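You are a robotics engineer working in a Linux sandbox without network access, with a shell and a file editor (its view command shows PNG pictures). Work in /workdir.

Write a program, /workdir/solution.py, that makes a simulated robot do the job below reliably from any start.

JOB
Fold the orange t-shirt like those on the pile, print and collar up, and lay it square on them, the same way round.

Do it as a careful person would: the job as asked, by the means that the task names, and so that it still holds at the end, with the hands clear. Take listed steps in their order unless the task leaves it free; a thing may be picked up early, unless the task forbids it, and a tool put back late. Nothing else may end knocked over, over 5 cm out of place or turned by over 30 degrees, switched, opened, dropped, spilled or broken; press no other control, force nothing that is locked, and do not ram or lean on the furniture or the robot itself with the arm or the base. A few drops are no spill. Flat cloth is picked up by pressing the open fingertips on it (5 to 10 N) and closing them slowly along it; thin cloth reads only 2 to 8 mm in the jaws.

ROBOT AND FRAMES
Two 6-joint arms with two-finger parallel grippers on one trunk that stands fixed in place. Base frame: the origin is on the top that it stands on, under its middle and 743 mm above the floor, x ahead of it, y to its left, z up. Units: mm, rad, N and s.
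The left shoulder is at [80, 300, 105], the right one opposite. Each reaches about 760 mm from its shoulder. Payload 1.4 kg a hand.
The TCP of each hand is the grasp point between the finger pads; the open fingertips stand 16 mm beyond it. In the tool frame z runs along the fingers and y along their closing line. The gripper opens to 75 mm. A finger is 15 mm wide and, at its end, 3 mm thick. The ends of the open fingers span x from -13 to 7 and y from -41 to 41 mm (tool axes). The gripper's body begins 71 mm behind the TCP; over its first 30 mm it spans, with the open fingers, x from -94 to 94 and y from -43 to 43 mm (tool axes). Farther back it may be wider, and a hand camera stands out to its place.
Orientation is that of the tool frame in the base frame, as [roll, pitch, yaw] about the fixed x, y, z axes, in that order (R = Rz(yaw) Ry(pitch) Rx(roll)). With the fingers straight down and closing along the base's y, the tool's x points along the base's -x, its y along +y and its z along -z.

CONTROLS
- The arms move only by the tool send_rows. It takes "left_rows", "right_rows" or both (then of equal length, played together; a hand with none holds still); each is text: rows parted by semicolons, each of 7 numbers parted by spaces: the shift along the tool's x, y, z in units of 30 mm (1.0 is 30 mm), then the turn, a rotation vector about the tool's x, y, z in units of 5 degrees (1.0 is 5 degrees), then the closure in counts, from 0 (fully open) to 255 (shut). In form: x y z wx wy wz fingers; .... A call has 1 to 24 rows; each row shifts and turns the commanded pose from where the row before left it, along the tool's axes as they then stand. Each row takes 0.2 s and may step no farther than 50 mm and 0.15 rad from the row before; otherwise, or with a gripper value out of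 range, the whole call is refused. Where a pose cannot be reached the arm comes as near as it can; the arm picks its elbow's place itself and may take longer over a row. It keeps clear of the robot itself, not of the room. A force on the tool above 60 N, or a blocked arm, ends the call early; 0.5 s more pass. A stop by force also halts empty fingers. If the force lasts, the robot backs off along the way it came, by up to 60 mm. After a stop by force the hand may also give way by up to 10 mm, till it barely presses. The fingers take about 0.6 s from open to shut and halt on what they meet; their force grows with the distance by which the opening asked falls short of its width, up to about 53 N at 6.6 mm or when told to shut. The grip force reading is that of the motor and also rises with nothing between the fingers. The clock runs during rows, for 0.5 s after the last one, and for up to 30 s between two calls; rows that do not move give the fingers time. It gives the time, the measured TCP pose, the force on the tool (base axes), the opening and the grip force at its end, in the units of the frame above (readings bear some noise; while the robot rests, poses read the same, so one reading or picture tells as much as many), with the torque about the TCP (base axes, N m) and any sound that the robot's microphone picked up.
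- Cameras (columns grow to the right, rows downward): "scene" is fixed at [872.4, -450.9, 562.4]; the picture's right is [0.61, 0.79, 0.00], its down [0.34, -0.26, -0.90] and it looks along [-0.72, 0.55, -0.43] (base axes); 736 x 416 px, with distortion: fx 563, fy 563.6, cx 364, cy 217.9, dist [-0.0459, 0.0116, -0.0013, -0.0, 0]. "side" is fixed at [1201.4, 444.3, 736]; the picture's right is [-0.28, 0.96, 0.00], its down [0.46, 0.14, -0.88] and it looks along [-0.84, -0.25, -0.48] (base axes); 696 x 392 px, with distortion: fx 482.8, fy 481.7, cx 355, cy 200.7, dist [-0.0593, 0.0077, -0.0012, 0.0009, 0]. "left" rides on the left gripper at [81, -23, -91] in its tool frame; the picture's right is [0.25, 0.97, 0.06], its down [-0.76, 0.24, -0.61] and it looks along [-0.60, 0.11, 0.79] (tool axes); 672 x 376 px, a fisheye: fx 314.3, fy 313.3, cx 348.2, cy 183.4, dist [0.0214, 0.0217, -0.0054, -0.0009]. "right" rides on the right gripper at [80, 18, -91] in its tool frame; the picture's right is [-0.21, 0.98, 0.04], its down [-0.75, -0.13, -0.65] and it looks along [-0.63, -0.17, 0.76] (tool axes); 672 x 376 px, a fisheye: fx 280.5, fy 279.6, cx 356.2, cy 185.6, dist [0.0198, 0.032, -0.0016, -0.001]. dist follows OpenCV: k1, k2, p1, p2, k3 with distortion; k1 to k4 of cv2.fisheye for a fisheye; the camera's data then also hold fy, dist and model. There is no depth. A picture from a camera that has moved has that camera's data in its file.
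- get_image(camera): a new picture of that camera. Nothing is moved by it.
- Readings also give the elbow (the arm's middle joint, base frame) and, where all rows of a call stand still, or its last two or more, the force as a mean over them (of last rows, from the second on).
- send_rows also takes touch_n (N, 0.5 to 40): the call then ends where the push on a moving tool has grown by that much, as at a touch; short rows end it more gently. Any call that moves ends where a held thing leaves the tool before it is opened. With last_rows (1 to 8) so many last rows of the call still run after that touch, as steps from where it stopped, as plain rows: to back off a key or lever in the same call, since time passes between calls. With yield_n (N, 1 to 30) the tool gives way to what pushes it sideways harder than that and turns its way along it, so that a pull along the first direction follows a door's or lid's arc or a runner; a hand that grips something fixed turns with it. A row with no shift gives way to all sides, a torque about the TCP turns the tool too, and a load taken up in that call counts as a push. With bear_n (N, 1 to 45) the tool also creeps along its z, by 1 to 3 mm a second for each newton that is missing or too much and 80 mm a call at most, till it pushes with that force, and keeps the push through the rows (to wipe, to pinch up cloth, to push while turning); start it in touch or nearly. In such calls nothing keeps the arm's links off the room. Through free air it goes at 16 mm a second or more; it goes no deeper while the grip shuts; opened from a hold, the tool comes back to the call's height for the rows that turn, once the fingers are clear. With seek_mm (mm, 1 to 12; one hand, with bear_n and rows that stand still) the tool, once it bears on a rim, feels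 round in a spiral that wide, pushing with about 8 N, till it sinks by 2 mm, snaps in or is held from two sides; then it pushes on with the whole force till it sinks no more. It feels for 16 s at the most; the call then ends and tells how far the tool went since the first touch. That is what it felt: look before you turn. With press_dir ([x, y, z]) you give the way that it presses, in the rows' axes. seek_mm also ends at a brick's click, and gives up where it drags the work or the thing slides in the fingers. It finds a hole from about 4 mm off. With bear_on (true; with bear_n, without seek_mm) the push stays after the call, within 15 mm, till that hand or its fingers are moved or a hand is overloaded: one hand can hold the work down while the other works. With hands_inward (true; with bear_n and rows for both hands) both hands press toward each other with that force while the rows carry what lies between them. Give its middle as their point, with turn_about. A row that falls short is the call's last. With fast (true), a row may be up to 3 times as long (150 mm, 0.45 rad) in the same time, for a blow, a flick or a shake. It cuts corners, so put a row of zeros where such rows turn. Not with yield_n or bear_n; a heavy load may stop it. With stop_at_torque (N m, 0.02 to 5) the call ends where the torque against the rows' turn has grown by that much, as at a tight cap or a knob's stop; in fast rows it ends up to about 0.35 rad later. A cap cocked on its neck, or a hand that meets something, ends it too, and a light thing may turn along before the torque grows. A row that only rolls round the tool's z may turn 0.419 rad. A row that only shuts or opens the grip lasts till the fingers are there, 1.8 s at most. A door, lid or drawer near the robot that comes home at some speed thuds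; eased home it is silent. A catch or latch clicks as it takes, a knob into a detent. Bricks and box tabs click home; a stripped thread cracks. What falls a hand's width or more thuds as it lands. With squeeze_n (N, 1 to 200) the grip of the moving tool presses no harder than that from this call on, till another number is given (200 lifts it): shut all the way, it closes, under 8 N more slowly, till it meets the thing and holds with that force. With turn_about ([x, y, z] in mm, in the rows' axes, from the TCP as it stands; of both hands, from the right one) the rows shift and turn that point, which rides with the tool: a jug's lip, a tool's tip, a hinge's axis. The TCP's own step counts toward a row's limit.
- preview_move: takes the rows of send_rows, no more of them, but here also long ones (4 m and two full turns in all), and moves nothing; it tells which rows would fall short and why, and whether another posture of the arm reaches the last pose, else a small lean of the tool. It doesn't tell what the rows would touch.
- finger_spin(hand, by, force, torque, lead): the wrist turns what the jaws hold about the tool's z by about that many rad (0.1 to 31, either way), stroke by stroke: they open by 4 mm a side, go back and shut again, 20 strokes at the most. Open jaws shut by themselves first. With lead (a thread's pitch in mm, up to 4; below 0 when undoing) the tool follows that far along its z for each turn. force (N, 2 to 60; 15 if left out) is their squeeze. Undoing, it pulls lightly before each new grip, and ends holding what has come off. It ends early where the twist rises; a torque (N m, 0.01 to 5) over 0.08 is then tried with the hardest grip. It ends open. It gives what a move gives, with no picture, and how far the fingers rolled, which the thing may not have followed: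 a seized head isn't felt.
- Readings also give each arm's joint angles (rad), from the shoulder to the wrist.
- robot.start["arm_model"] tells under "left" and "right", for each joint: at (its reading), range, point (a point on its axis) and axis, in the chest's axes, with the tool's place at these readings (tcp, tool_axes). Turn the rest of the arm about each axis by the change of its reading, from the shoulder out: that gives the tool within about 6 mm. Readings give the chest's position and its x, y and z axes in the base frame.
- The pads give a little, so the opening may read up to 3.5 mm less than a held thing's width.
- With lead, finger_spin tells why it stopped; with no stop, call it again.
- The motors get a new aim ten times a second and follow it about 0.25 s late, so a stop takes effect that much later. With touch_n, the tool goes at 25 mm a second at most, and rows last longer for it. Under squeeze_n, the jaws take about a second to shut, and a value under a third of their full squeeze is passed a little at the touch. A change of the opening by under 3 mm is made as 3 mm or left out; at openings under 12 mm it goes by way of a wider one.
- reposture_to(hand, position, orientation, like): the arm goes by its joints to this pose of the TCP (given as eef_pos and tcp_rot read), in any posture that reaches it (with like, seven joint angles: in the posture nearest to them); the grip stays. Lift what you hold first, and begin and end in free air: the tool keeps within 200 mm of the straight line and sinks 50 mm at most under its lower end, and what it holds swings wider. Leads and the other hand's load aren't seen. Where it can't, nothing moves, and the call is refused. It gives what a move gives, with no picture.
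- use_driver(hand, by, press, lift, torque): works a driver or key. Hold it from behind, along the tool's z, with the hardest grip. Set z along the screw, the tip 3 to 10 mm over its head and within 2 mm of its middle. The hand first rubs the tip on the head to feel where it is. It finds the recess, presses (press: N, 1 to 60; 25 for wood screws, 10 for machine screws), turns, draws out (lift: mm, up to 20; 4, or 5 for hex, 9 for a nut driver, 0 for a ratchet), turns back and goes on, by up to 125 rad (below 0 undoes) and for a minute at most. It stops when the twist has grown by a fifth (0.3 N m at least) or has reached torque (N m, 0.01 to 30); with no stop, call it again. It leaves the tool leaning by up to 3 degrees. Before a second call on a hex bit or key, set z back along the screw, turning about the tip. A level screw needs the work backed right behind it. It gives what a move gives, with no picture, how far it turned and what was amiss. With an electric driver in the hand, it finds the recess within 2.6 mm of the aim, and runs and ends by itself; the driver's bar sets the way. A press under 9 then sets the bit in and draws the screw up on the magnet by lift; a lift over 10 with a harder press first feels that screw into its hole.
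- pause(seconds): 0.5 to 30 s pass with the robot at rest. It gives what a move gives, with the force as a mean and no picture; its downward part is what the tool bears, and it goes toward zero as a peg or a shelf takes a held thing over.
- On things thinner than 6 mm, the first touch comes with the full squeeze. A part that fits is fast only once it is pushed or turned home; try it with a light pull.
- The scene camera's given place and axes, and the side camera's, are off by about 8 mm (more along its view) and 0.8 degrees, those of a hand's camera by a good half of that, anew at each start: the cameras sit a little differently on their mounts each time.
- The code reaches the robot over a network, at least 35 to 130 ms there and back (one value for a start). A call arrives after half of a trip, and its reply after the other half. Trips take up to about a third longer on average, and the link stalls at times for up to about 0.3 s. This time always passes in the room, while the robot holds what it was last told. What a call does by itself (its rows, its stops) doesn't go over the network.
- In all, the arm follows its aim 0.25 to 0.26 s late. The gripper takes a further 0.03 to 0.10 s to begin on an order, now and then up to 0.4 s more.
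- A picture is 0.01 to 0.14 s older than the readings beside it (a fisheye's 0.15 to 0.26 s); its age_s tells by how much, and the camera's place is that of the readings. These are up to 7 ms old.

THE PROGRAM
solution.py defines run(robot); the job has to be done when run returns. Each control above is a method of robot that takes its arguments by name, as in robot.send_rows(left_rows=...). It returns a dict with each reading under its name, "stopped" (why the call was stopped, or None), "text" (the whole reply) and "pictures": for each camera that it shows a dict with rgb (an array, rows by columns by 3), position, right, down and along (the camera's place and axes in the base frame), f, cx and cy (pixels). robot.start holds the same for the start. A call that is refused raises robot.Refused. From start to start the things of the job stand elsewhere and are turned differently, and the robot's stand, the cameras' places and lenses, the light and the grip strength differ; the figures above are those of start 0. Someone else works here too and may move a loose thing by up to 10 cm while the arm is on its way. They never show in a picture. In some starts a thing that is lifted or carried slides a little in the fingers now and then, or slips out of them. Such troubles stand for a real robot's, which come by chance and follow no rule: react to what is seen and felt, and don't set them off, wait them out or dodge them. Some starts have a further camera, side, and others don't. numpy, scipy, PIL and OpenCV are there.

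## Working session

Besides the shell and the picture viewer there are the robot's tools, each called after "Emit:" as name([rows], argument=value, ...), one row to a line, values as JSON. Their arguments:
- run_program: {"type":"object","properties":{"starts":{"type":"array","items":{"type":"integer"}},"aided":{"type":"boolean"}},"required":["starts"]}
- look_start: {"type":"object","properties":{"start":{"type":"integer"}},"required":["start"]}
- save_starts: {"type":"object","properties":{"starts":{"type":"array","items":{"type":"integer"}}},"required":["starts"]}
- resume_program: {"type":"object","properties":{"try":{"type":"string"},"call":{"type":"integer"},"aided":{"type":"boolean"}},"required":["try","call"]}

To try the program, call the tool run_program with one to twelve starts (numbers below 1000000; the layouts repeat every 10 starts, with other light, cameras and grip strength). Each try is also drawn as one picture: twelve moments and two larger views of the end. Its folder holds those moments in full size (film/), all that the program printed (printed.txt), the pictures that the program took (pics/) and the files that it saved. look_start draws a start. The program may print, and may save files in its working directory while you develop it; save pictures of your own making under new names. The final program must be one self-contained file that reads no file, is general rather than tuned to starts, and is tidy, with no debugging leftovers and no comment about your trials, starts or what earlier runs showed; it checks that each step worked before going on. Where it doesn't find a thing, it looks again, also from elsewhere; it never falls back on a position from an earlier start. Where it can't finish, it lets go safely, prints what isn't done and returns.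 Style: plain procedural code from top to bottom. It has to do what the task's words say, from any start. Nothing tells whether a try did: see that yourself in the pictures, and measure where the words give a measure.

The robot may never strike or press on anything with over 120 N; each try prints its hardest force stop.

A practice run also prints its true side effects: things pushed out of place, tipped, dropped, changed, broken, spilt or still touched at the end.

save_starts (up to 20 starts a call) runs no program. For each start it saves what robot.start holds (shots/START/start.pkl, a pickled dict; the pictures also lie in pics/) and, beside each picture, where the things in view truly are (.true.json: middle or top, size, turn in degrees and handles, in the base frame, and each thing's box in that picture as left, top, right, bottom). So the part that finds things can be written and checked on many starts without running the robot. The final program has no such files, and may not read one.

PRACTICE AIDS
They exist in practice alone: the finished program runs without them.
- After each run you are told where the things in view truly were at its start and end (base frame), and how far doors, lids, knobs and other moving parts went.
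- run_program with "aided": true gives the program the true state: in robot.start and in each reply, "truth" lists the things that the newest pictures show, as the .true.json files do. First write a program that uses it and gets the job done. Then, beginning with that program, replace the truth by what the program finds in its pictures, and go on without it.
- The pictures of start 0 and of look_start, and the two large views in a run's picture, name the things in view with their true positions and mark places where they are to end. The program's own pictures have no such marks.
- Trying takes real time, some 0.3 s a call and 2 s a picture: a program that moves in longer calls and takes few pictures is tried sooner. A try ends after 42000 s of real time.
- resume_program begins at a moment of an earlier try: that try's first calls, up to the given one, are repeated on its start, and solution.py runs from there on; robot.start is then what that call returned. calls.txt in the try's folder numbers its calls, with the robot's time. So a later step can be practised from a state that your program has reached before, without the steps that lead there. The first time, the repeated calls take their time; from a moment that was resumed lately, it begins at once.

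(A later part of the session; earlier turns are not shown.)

```bash
cd /workdir && wc -l src/*.py && cat src/a_arm.py src/b_cam.py
```

```text
  203 src/a_arm.py
  281 src/b_cam.py
  177 src/c_move.py
  315 src/d_find.py
  195 src/e_grip.py
  159 src/f_fold.py
   91 src/g_stack.py
 1421 total
"""Folds the t-shirt that lies on the table and lays it on the pile of folded ones.

Lengths are in mm and angles in rad, in the base frame. The dict `rig` carries the robot and all that is known so far.
"""
import itertools
import re

import cv2
import numpy as np
from scipy import ndimage
from scipy.optimize import least_squares
from scipy.spatial import ConvexHull
from scipy.spatial.transform import Rotation

HANDS = ("left", "right")
OTHER = {"left": "right", "right": "left"}
UP = np.array([0.0, 0.0, 1.0])

# The arms: each joint's place in the link before it, its axis, and the range that is used.
BASE = {"left": np.array([60.0, 300.0]), "right": np.array([60.0, -300.0])}
LINKS = np.array([[0, 0, 104.9], [20, 0, 0], [0, 0, 264], [-60.07, 0, 244.94], [0, 0, 74.1], [0, 0, 0]], float)
AXES = np.eye(3)[[2, 1, 1, 1, 0, 2]]
TCP = np.array([44.0, 0.0, 166.2])
TIP = np.array([-2.0, 0.0, 16.0])
Q_LOW = np.array([-2.3, -0.25, 0.45, -1.45, -1.35, -2.0])
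Q_HIGH = np.array([2.3, 1.9, 2.85, 1.49, 1.35, 2.0])
STIFFNESS = np.array([80.0, 80.0, 80.0, 10.0, 10.0, 10.0]) * 1000
LINK_WEIGHTS = np.array([12.0, 9.0, 15.0])


class Unfinished(Exception):
    """The job cannot go on; the message tells why."""


# ---------------------------------------------------------------- geometry and kinematics

def unit(v):
    return np.asarray(v, float) / (np.linalg.norm(v) + 1e-12)


def heading(angle):
    return np.array([np.cos(angle), np.sin(angle)])


def left_of(v):
    return np.array([-v[1], v[0]])


def angle_of(v):
    return np.arctan2(v[1], v[0])


def wrap(angle):
    return (angle + np.pi) % (2 * np.pi) - np.pi


def turn(rotvec):
    rotvec = np.asarray(rotvec, float)
    if rotvec.ndim == 1:
        return cv2.Rodrigues(rotvec)[0]
    return Rotation.from_rotvec(rotvec.reshape(-1, 3)).as_matrix().reshape(*rotvec.shape, 3)


def turn_of(R):
    return Rotation.from_matrix(R).as_rotvec()


def link_frames(hand, q, flaws=None):
    """Places and axes of the six links. flaws: a shift and a tilt for each joint, and the give of three under load."""
    if flaws is not None:
        q = q + np.r_[0, flaws[36:39] * gravity_load(hand, q), 0, 0]
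    p, R = np.zeros_like(q[..., :3]) + [*BASE[hand], 0.0], np.eye(3)
    places, frames = [], []
    for j in range(6):
        p = p + R @ (LINKS[j] if flaws is None else LINKS[j] + flaws[6 * j:6 * j + 3])
        if flaws is not None:
            R = R @ turn(flaws[6 * j + 3:6 * j + 6])
        R = R @ turn(AXES[j] * q[..., j, None])
        places.append(p)
        frames.append(R)
    return np.array(places), np.array(frames)


def gravity_load(hand, q):
    """The rough torque (N m) of the arm's own weight on shoulder, elbow and wrist."""
    places, frames = link_frames(hand, q)
    out = np.r_[places[1:4], [places[4] + 30 * frames[5][:, 2]]] @ frames[0][:, 0]
    middles = np.array([(out[0] + out[1]) / 2, (out[1] + out[2]) / 2, out[3]])
    return np.array([LINK_WEIGHTS[j:] @ (middles[j:] - out[j]) for j in range(3)]) / 1000


def forward(hand, q, flaws=None):
    """The TCP's place and the tool's axes."""
    places, frames = link_frames(hand, q, flaws)
    return places[5] + frames[5] @ TCP, frames[5]


def inverse(hand, tip, R):
    """Joint angles of the flawless arm for places of the fingertips and tool axes. Out of reach, they leave their ranges."""
    x, y, z = np.moveaxis(tip - R @ (TCP + TIP) - [*BASE[hand], LINKS[0, 2]], -1, 0)
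    bearing = np.arctan2(y, x)
    local = turn(-UP * bearing[..., None]) @ R
    pitch = np.arctan2(local[..., 0, 2], local[..., 2, 2]) % (2 * np.pi)
    upper, fore = LINKS[2, 2], np.hypot(LINKS[3, 0], LINKS[3, 2])
    a, b = np.hypot(x, y) - LINKS[1, 0] - LINKS[4, 2] * np.sin(pitch), z - LINKS[4, 2] * np.cos(pitch)
    span = np.clip(np.hypot(a, b), 136.0, 513.3)
    bend = np.arccos((span ** 2 - upper ** 2 - fore ** 2) / (2 * upper * fore))
    shoulder = np.arctan2(a, b) - np.arctan2(fore * np.sin(bend), upper + fore * np.cos(bend))
    elbow = bend - np.arctan2(LINKS[3, 0], LINKS[3, 2])
    return np.stack([bearing, shoulder, elbow + (span - np.hypot(a, b)) / 120, pitch - shoulder - elbow,
                     -np.arcsin(np.clip(local[..., 1, 2], -1, 1)), np.arctan2(local[..., 1, 0], local[..., 1, 1])], -1)


def overreach(q, margin=0.0):
    """By how much the joints leave their ranges."""
    return np.linalg.norm(q - np.clip(q, Q_LOW + margin, Q_HIGH - margin), axis=-1)


def nearest_possible(hand, q):
    """Joint angles within their ranges that put the fingertips about where these do."""
    p, R = forward(hand, q)
    for _ in range(5):
        q = inverse(hand, p + R @ TIP, forward(hand, np.clip(q, Q_LOW, Q_HIGH))[1])
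    return np.clip(q, Q_LOW, Q_HIGH)


def tip_pose(rig, hand, q):
    """Where the fingertips and the tool's axes truly are at these motor angles."""
    p, R = forward(hand, q, rig["flaws"][hand])
    return p + R @ TIP, R


def joints_for(rig, hand, tip, R, guess=None, level=0.0):
    """Motor angles that truly put the fingertips there, with the tool as near to R as the arm allows.

    level weighs how strictly the slope of the closing line is kept.
    """
    q = np.clip(inverse(hand, tip, R) if guess is None else guess, Q_LOW, Q_HIGH)
    for _ in range(25):
        places, frames = link_frames(hand, q, rig["flaws"][hand])
        here, axes = places[5] + frames[5] @ (TCP + TIP), np.einsum("jab,jb->ja", frames, AXES)
        miss = np.r_[tip - here, 15 * turn_of(R @ frames[5].T), level * (R[2, 1] - frames[5][2, 1])]
        slopes = np.c_[np.cross(axes, here - places), 15 * axes, level * np.cross(axes, frames[5][:, 1])[:, 2]].T
        step, free = np.zeros(6), np.ones(6, bool)
        while free.any():
            part = slopes[:, free]
            step[free] = np.linalg.solve(part.T @ part + 30 * np.eye(free.sum()), part.T @ (miss - slopes[:, ~free] @ step[~free]))
            beyond = np.maximum(Q_LOW - q - step, q + step - Q_HIGH) * free
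            if beyond.max() <= 1e-9:
                break
            j = beyond.argmax()
            step[j], free[j] = np.clip(q[j] + step[j], Q_LOW[j], Q_HIGH[j]) - q[j], False
        q = q + step * min(1.0, 0.3 / (np.abs(step).max() + 1e-12))
        if np.abs(step).max() < 1e-3:
            break
    return q


# Balls that cover an arm, from its foot to the fingertips: link, place in it, radius.
ARM_BALLS = np.array([[link, x, side * y, z, radius] for link, x, y, z, radius in (
    (0, 0, 0, -60, 45), (1, 0, 0, 0, 45), (1, 0, 0, 60, 42), (1, 0, 0, 120, 41), (1, -5, 0, 200, 50), (1, -5, 0, 264, 57),
    (2, -55, 0, 15, 70), (2, -60, 0, 80, 45), (2, -60, 0, 135, 37), (2, -58, 0, 195, 38),
    (2, -60, 0, 242, 48), (3, -5, 0, 18, 47), (3, -66, 0, 54, 32), (3, -70, 0, 85, 29), (3, -82, 19, 78, 14), (4, 0, 0, 0, 35),
    (5, 0, 0, 50, 38), (5, 133, 18, 57, 13), (5, -42, 39, 106, 13), (5, 37, 48, 108, 13), (5, -5, 32, 112, 21),
    (5, 25, 32, 145, 11), (5, 43, 29, 175, 8)) for side in ((1, -1) if y else (1,))], float)
UPPER_ARM, FROM_ELBOW, FROM_WRIST, WRIST_AND_PALM, HAND = slice(0, 4), slice(6, None), slice(10, None), slice(10, -4), slice(17, None)
MAST_BALLS = np.array([[0, 0, 28, 54]] + [[-0.2 * z, 0, z, 26 + 0.03 * z] for z in range(70, 700, 45)], float)
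STAND_BALLS = np.r_[MAST_BALLS, [[60, y, 15, 45] for y in (-365, -235, 235, 365)]]


def arm_balls(hand, q):
    """Balls (x, y, z, radius) that cover the arm."""
    places, frames = link_frames(hand, q)
    links = ARM_BALLS[:, 0].astype(int)
    centres = np.moveaxis(places[links], 0, -2) + np.einsum("n...ab,nb->...na", frames[links], ARM_BALLS[:, 1:4])
    return np.concatenate([centres, np.zeros_like(centres[..., :1]) + ARM_BALLS[:, 4:]], -1)


def gap(a, b):
    """The least distance between two sets of balls."""
    a, b = a[..., :, None, :], b[..., None, :, :]
    return (np.sqrt(sum((a[..., k] - b[..., k]) ** 2 for k in range(3))) - a[..., 3] - b[..., 3]).min((-1, -2))


def own_gap(balls):
    """The least gap of an arm to the robot's stand, and of its hand to its own upper arm."""
    return np.minimum(gap(balls[..., FROM_ELBOW, :], STAND_BALLS), gap(balls[..., HAND, :], balls[..., UPPER_ARM, :]))


def clearance(joints):
    """The least gap between any parts of the robot."""
    balls = [arm_balls(hand, q) for hand, q in joints.items()]
    return min(gap(*balls), *map(own_gap, balls))


def read_joints(reply, hand):
    angles = reply[hand + "_joint angles"]
    sign = -1.0 if hand == "left" else 1.0
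    return np.array([sign * angles[0], angles[1], angles[3], angles[4], sign * (angles[5] - np.pi / 2), sign * angles[6]])


def read_pose(reply, hand):
    return np.array(reply[hand + "_eef_pos"], float), Rotation.from_euler("xyz", reply[hand + "_tcp_rot"]).as_matrix()


# ---------------------------------------------------------------- cameras

# The shut fingers in a hand camera's picture: along and across them from their tips, in focal lengths.
FINGER_SIDE = np.array([[-0.04, 0.03], [0.42, 0.34], [0.5, 0.36], [0.5, 0.5], [1.2, 0.5]])
SHUT_FINGERS = np.r_[FINGER_SIDE, FINGER_SIDE[::-1] * [1, -1]]


def project(view, points):
    """Pixels of points in the base frame; far outside the picture where the camera cannot see them."""
    lens = view["lens"]
    k = [float(c) for c in lens["dist"]]
    seen = (points - view["place"].astype(points.dtype)) @ view["axes"].astype(points.dtype)
    a, b, depth = seen[..., 0], seen[..., 1], seen[..., 2]
    if lens.get("model") == "fisheye":
        r = np.sqrt(a * a + b * b) + 1e-6
        angle = np.arctan2(r, depth)
        t = angle * angle
        scale = angle * (1 + t * (k[0] + t * (k[1] + t * (k[2] + t * k[3])))) / r
        x, y, valid = a * scale, b * scale, angle < 1.35
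    else:
        a, b = a / np.maximum(depth, 1.0), b / np.maximum(depth, 1.0)
        t = np.minimum(a * a + b * b, 2.0)
        scale = 1 + t * (k[0] + t * (k[1] + t * k[4]))
        x = a * scale + 2 * k[2] * a * b + k[3] * (t + 2 * a * a)
        y = b * scale + k[2] * (t + 2 * b * b) + 2 * k[3] * a * b
        valid = (depth > 1) & (t < 1.5)
    return np.where(valid, lens["f"] * x + lens["cx"], -99), np.where(valid, lens["fy"] * y + lens["cy"], -99)


def make_grid(centre, half, step):
    """A square of places on the table; its rows run along x and its columns along y."""
    ticks = np.arange(-half, half + step / 2, step)
    xy = np.stack(np.meshgrid(centre[0] + ticks, centre[1] + ticks, indexing="ij"), -1)
    return {"xy": xy.astype(np.float32), "step": step, "corner": xy[0, 0]}


def sample(grid, layer, xy, outside=0.0):
    cells = (np.asarray(xy, float) - grid["corner"]) / grid["step"]
    return ndimage.map_coordinates(np.asarray(layer, np.float32), cells.reshape(-1, 2).T, order=1, cval=outside).reshape(cells.shape[:-1])


def from_above(view, layer, grid, z):
    """A layer of the picture as it looks from above if all lies at the height z."""
    z = np.broadcast_to(np.asarray(z, np.float32), grid["xy"].shape[:2])
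    u, v = project(view, np.dstack([grid["xy"], z]))
    return cv2.remap(view[layer], u.astype(np.float32), v.astype(np.float32), cv2.INTER_LINEAR)


def blur(layer, sigma):
    return cv2.GaussianBlur(np.asarray(layer, np.float32), (0, 0), sigma)


def disc(radius):
    return cv2.getStructuringElement(cv2.MORPH_ELLIPSE, (2 * int(radius) + 1,) * 2)


def morph(mask, operation, radius):
    return cv2.morphologyEx(mask.astype(np.uint8), operation, disc(radius)) > 0


def tones(rgb):
    """How red, how yellow and how bright each pixel is."""
    soft = np.log(blur(rgb, 0.8) + 8)
    return soft[..., 0] - soft[..., 1], soft[..., 1] - soft[..., 2], soft[..., 1]


def hidden_part(view, joints):
    """The pixels that the robot itself may cover."""
    hidden = (view["rgb"].max(2) < 12).astype(np.uint8)
    balls = [MAST_BALLS] + [arm_balls(hand, q)[:FROM_WRIST.start if hand == view["camera"] else None] for hand, q in joints.items()]
    for ball in np.vstack(balls):
        ray = unit(ball[:3] - view["place"])
        across = unit(np.cross(ray, view["axes"][:, 1]))
        rim = ball[:3] + (max(ball[3], 25) + 12) * heading(np.arange(12) * np.pi / 6).T @ [across, np.cross(ray, across)]
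        pixels = np.column_stack(project(view, rim))
        pixels = pixels[pixels[:, 0] != -99]
        if len(pixels) > 2:
            cv2.fillConvexPoly(hidden, cv2.convexHull(pixels.astype(np.int32)), 1)
    if view["camera"] in HANDS:
        p, R = forward(view["camera"], joints[view["camera"]])
        given = {"lens": view["lens"], "place": view["given"][0], "axes": view["given"][1]}
        tips, root = np.column_stack(project(given, p + np.array([TIP, [0, 0, -70]]) @ R.T))
        along = unit(root - tips) * view["lens"]["f"]
        cv2.fillPoly(hidden, [(tips + SHUT_FINGERS @ [along, left_of(along)]).astype(np.int32)], 1)
    return morph(hidden, cv2.MORPH_DILATE, 4)


def make_view(rig, camera, picture):
    """A picture with its camera's pose and its layers: orange cloth, what is seen not to be cloth, and the cloth's weave."""
    rgb = np.asarray(picture["rgb"])
    lens = {"fy": picture["f"], "dist": np.zeros(5), **{k: picture[k] for k in ("f", "fy", "cx", "cy", "dist", "model") if k in picture}}
    place, axes = np.array(picture["position"], float), np.column_stack([picture["right"], picture["down"], picture["along"]])
    view = {"camera": camera, "lens": lens, "rgb": rgb, "given": (place, axes), "play": np.zeros(6)}
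    joints = {hand: read_joints(rig["reply"], hand) for hand in HANDS}
    if camera in HANDS:
        p, R = read_pose(rig["reply"], camera)
        rig["mount"].setdefault(camera, (R.T @ (place - p), R.T @ axes))
        view["joints"] = joints[camera]
    place_view(rig, view)
    redness, yellowness, _ = tones(rgb)
    orange = morph((redness > 0.34) & (yellowness > 0.18), cv2.MORPH_ERODE, 3)
    if orange.sum() > rig["orange"].get(camera, (0, 300))[1]:
        rig["orange"][camera] = np.percentile(redness[orange], 60), orange.sum()
    typical = rig["orange"].get(camera, (0.55, 0))[0]
    cloth = morph((redness > typical - 0.15) & (yellowness > 0.1), cv2.MORPH_OPEN, 1)
    cloth |= morph(cloth, cv2.MORPH_DILATE, 1) & (redness > typical - 0.33)
    hidden = hidden_part(view, joints)
    whole = cloth | ndimage.binary_fill_holes(morph(cloth, cv2.MORPH_CLOSE, 3)) & ~hidden
    inner = morph(whole, cv2.MORPH_ERODE, 1).astype(np.float32)
    shade = np.log(rgb[..., 0] + 20.0 + rgb[..., 1]).astype(np.float32)
    view["weave"] = (shade - blur(shade * inner, 4) / (blur(inner, 4) + 1e-6)) * inner
    view["cloth"], view["bare"] = whole.astype(np.float32), (~whole & ~hidden).astype(np.float32)
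    return view


def take_view(rig, camera):
    return make_view(rig, camera, rig["robot"].get_image(camera=camera)["pictures"][camera])


def camera_pose(rig, hand, q):
    flaws = rig["flaws"][hand]
    p, R = forward(hand, q, flaws)
    place, axes = rig["mount"][hand]
    return p + R @ (place + flaws[39:42]), R @ turn(flaws[42:45]) @ axes


def place_view(rig, view):
    """Sets the view's pose from all that is known of the flaws of its arm or mount."""
    if view["camera"] in HANDS:
        view["place"], view["axes"] = camera_pose(rig, view["camera"], view["joints"] + view["play"])
    else:
        flaws = rig["flaws"][view["camera"]]
        view["place"], view["axes"] = view["given"][0] + flaws[:3], turn(flaws[3:]) @ view["given"][1]


# ---------------------------------------------------------------- calibration on the cloth's weave

ARM_SPREAD = np.r_[np.c_[np.array([3.0, 1, 1, 1, 1, 0.7])[:, None] * np.ones(3),
                         np.radians(0.25 + AXES * np.array([0.6, 0.8, 0.8, 2.2, 2.2, 2.7])[:, None])].ravel(),
                   np.radians([0.15, 0.25, 0.7]), [3.5] * 3, np.radians([0.4] * 3)]
MOUNT_SPREAD = np.r_[[6.0] * 3, np.radians([0.5] * 3)]
PLAY_SPREAD = np.radians([0.25, 0.15, 0.15, 0.25, 0.25, 0.35])
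CLOTH_TOP = 7.0


def weave_marks(rig, view, grid, height):
    """Marks in the weave: their places on the grid, descriptors, and rays in the camera's axes."""
    z = rig["table"] + height
    picture = np.clip(128 + 1000 * from_above(view, "weave", grid, z), 0, 255).astype(np.uint8)
    mask = morph(from_above(view, "cloth", grid, z) > 0.5, cv2.MORPH_ERODE, 2).astype(np.uint8)
    keys, descriptors = cv2.SIFT_create(nfeatures=2000, contrastThreshold=0.012).detectAndCompute(picture, mask)
    xy = grid["corner"] + grid["step"] * np.array([k.pt[::-1] for k in keys]).reshape(-1, 2)
    rays = (np.c_[xy, np.full(len(xy), z)] - view["place"]) @ view["axes"]
    return {"view": view, "xy": xy, "descriptors": descriptors, "rays": rays / np.linalg.norm(rays, axis=1, keepdims=True)}


def tie(a, b, height, spread, reach):
    """The marks that two views share, if any. They lie `height` over the table, give or take `spread`."""
    if min(len(a["xy"]), len(b["xy"])) < 12:
        return []
    pairs = cv2.BFMatcher().knnMatch(a["descriptors"], b["descriptors"], 2)
    pairs = np.array([(m.queryIdx, m.trainIdx) for m, n in pairs if m.distance < 0.78 * n.distance], int).reshape(-1, 2)
    pairs = pairs[np.linalg.norm(a["xy"][pairs[:, 0]] - b["xy"][pairs[:, 1]], axis=1) < reach]
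    if len(pairs) < 12:
        return []
    agree = cv2.findHomography(a["xy"][pairs[:, 0]], b["xy"][pairs[:, 1]], cv2.RANSAC, 1.5 + spread / 8)[1]
    pairs = pairs[agree[:, 0] > 0]
    if len(pairs) < 12:
        return []
    pairs = pairs[np.random.default_rng(0).permutation(len(pairs))[:40]]
    return [{"views": (a["view"], b["view"]), "rays": (a["rays"][pairs[:, 0]], b["rays"][pairs[:, 1]]), "height": height, "spread": spread}]


def twists(point, axes):
    """Motions (shift at the origin, turn) for unit shifts along three axes and unit turns about them at a point."""
    return np.r_[np.c_[axes.T, np.zeros((3, 3))], np.c_[np.cross(point, axes.T), axes.T]]


def view_twists(rig, view):
    """How the camera moves with each flaw, and for a hand's camera with the play of each joint."""
    if view["camera"] not in HANDS:
        return twists(view["place"], np.eye(3))
    places, frames = link_frames(view["camera"], view["joints"], rig["flaws"][view["camera"]])
    axes = np.einsum("jab,jb->ja", frames, AXES)
    joints = np.c_[np.cross(places, axes), axes]
    links = [twists(p, R) for p, R in zip(places, [np.eye(3), *frames[:5]])]
    return np.vstack([*links, joints[1:4] * gravity_load(view["camera"], view["joints"])[:, None], twists(view["place"], frames[5]), joints])


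def tie_terms(rig, link):
    """A tie's misses in units of their noise, and their slopes by the motion of both cameras and by the table's height."""
    z = rig["table"] + link["height"]
    heights = sum(view["place"][2] - z for view in link["views"])
    miss, parallax, noise, slopes, rises = 0, 0, 0, [], []
    for sign, view, rays in zip((1, -1), link["views"], link["rays"]):
        d = rays @ view["axes"].T
        far = (z - view["place"][2]) / d[:, 2]
        hits = view["place"] + d * far[:, None]
        slant = d[:, :2] / d[:, 2:]
        motion = np.concatenate([np.broadcast_to(np.eye(3), (len(d), 3, 3)), np.cross(hits[:, None], np.eye(3))], 2)
        slopes.append(sign * (motion[:, :2] - slant[:, :, None] * motion[:, 2:]))
        rises.append([0, 0, 1, view["place"][1], -view["place"][0], 0])
        miss, parallax = miss + sign * hits[:, :2], parallax + sign * slant
        noise = noise + (0.55 * far / view["lens"]["f"]) ** 2 / np.abs(d[:, 2])
    slopes = np.concatenate([*slopes, parallax[:, :, None]], 2) - miss[:, :, None] * np.r_[rises[0], rises[1], -2] / heights
    along = parallax / (np.linalg.norm(parallax, axis=1, keepdims=True) + 1e-9)
    loose = 1 - np.sqrt(noise / (noise + link["spread"] ** 2 * (parallax ** 2).sum(1)))
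    whiten = (np.eye(2) - loose[:, None, None] * along[:, :, None] * along[:, None]) / np.sqrt(noise)[:, None, None]
    return (whiten @ miss[:, :, None])[:, :, 0], whiten @ slopes


def calibrate(rig, ties, play_only=False):
    """Finds the play of the joints, the flaws of arms and camera mounts, and the table's height, at which all ties agree."""
    views = list({id(v): v for link in ties for v in link["views"]}.values())
    table = np.array([rig["table"]])
    unknowns = [(table, np.array([8.0]))] + [(f, ARM_SPREAD if c in HANDS else MOUNT_SPREAD) for c, f in rig["flaws"].items()]
    unknowns += [(v["play"], PLAY_SPREAD) for v in views if v["camera"] in HANDS]
    ends = np.cumsum([len(values) for values, _ in unknowns])
    slots = {id(values): np.arange(end - len(values), end) for (values, _), end in zip(unknowns, ends)}
    spread = np.concatenate([s for _, s in unknowns])
    free = np.arange(len(spread)) >= (ends[len(rig["flaws"])] if play_only else 0)
    for _ in range(6):
        normal, pull = np.diag(spread ** -2.0), np.concatenate([values for values, _ in unknowns]) / spread ** 2
        motion = {id(v): view_twists(rig, v) for v in views}
        for link in ties:
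            miss, slopes = tie_terms(rig, link)
            size = (miss ** 2).sum(1)
            link["miss"] = np.sqrt(np.median(size))
            weight = (1 + size / max(3.0, 2 * link["miss"] ** 2))[:, None] ** -0.5
            miss, slopes = (miss * weight).ravel(), (slopes * weight[:, :, None]).reshape(-1, 13)
            spreadout = np.zeros((13, len(spread)))
            spreadout[12, 0] = 1
            for first, v in zip((0, 6), link["views"]):
                columns = np.r_[slots[id(rig["flaws"][v["camera"]])], slots.get(id(v["play"]), [])].astype(int)
                spreadout[first:first + 6, columns] = motion[id(v)].T
            used = np.flatnonzero(spreadout.any(0))
            part = spreadout[:, used]
            normal[np.ix_(used, used)] += part.T @ (slopes.T @ slopes) @ part
            pull[used] += part.T @ (slopes.T @ miss)
        step = np.zeros(len(spread))
        step[free] = -spread[free] * np.linalg.solve((normal * np.outer(spread, spread))[np.ix_(free, free)], (pull * spread)[free])
        for values, _ in unknowns:
            values += step[slots[id(values)]]
        rig["table"] = float(table[0])
        for view in views:
            place_view(rig, view)


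# ---------------------------------------------------------------- maps of the cloth

def cloth_map(rig, views, centre, half, top, step=1.5):
    """The cloth's outline, height over the table and colour, from views that see it from different places."""
    grid = make_grid(centre, half, step)
    levels = np.arange(0.0, top, 2.5)
    window = lambda layer: cv2.blur(layer, (7, 7))
    scores = []
    for level in levels:
        layers = [[from_above(v, name, grid, rig["table"] + level) for name in ("weave", "cloth", "bare")] for v in views]
        weaves = [w - window(w) for w, _, _ in layers]
        weaves = [w / np.sqrt(window(w * w) + 2e-5) for w in weaves]
        cloths = [c for _, c, _ in layers]
        pairs = list(itertools.combinations(range(len(views)), 2))
        alike = sum(weaves[i] * weaves[j] * cloths[i] * cloths[j] for i, j in pairs)
        seen = sum(cloths[i] * cloths[j] for i, j in pairs)
        bare = np.mean([b for _, _, b in layers], 0)
        scores.append(blur(alike, 3) / (blur(seen, 3) + 0.15) - bare - (seen < 0.5))
    scores = np.array(scores)
    weights = np.exp(12 * (scores - scores.max(0)))
    weights *= np.abs(np.arange(len(levels))[:, None, None] - scores.argmax(0)) <= 1
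    height = ((weights * levels[:, None, None]).sum(0) / weights.sum(0)).astype(np.float32)
    sure = morph((scores.max(0) > 0.3) & (np.abs(height - ndimage.median_filter(height, 7)) < 4), cv2.MORPH_OPEN, 2)
    if sure.any():
        height = height[tuple(ndimage.distance_transform_edt(~sure, return_distances=False, return_indices=True))]
    rim = rig["table"] + blur(np.maximum(0.6 * height, height - 12), 5)
    cloth = sum(from_above(v, "cloth", grid, rim) for v in views)
    bare = sum(from_above(v, "bare", grid, rim) for v in views)
    shown = [from_above(v, "cloth", grid, rig["table"] + height)[..., None] + 1e-3 for v in views]
    rgb = sum(from_above(v, "rgb", grid, rig["table"] + height) * w for v, w in zip(views, shown)) / sum(shown)
    return {"grid": grid, "cloth": cloth > 0.5 + 1.5 * bare, "height": height, "sure": sure, "rgb": rgb}
```

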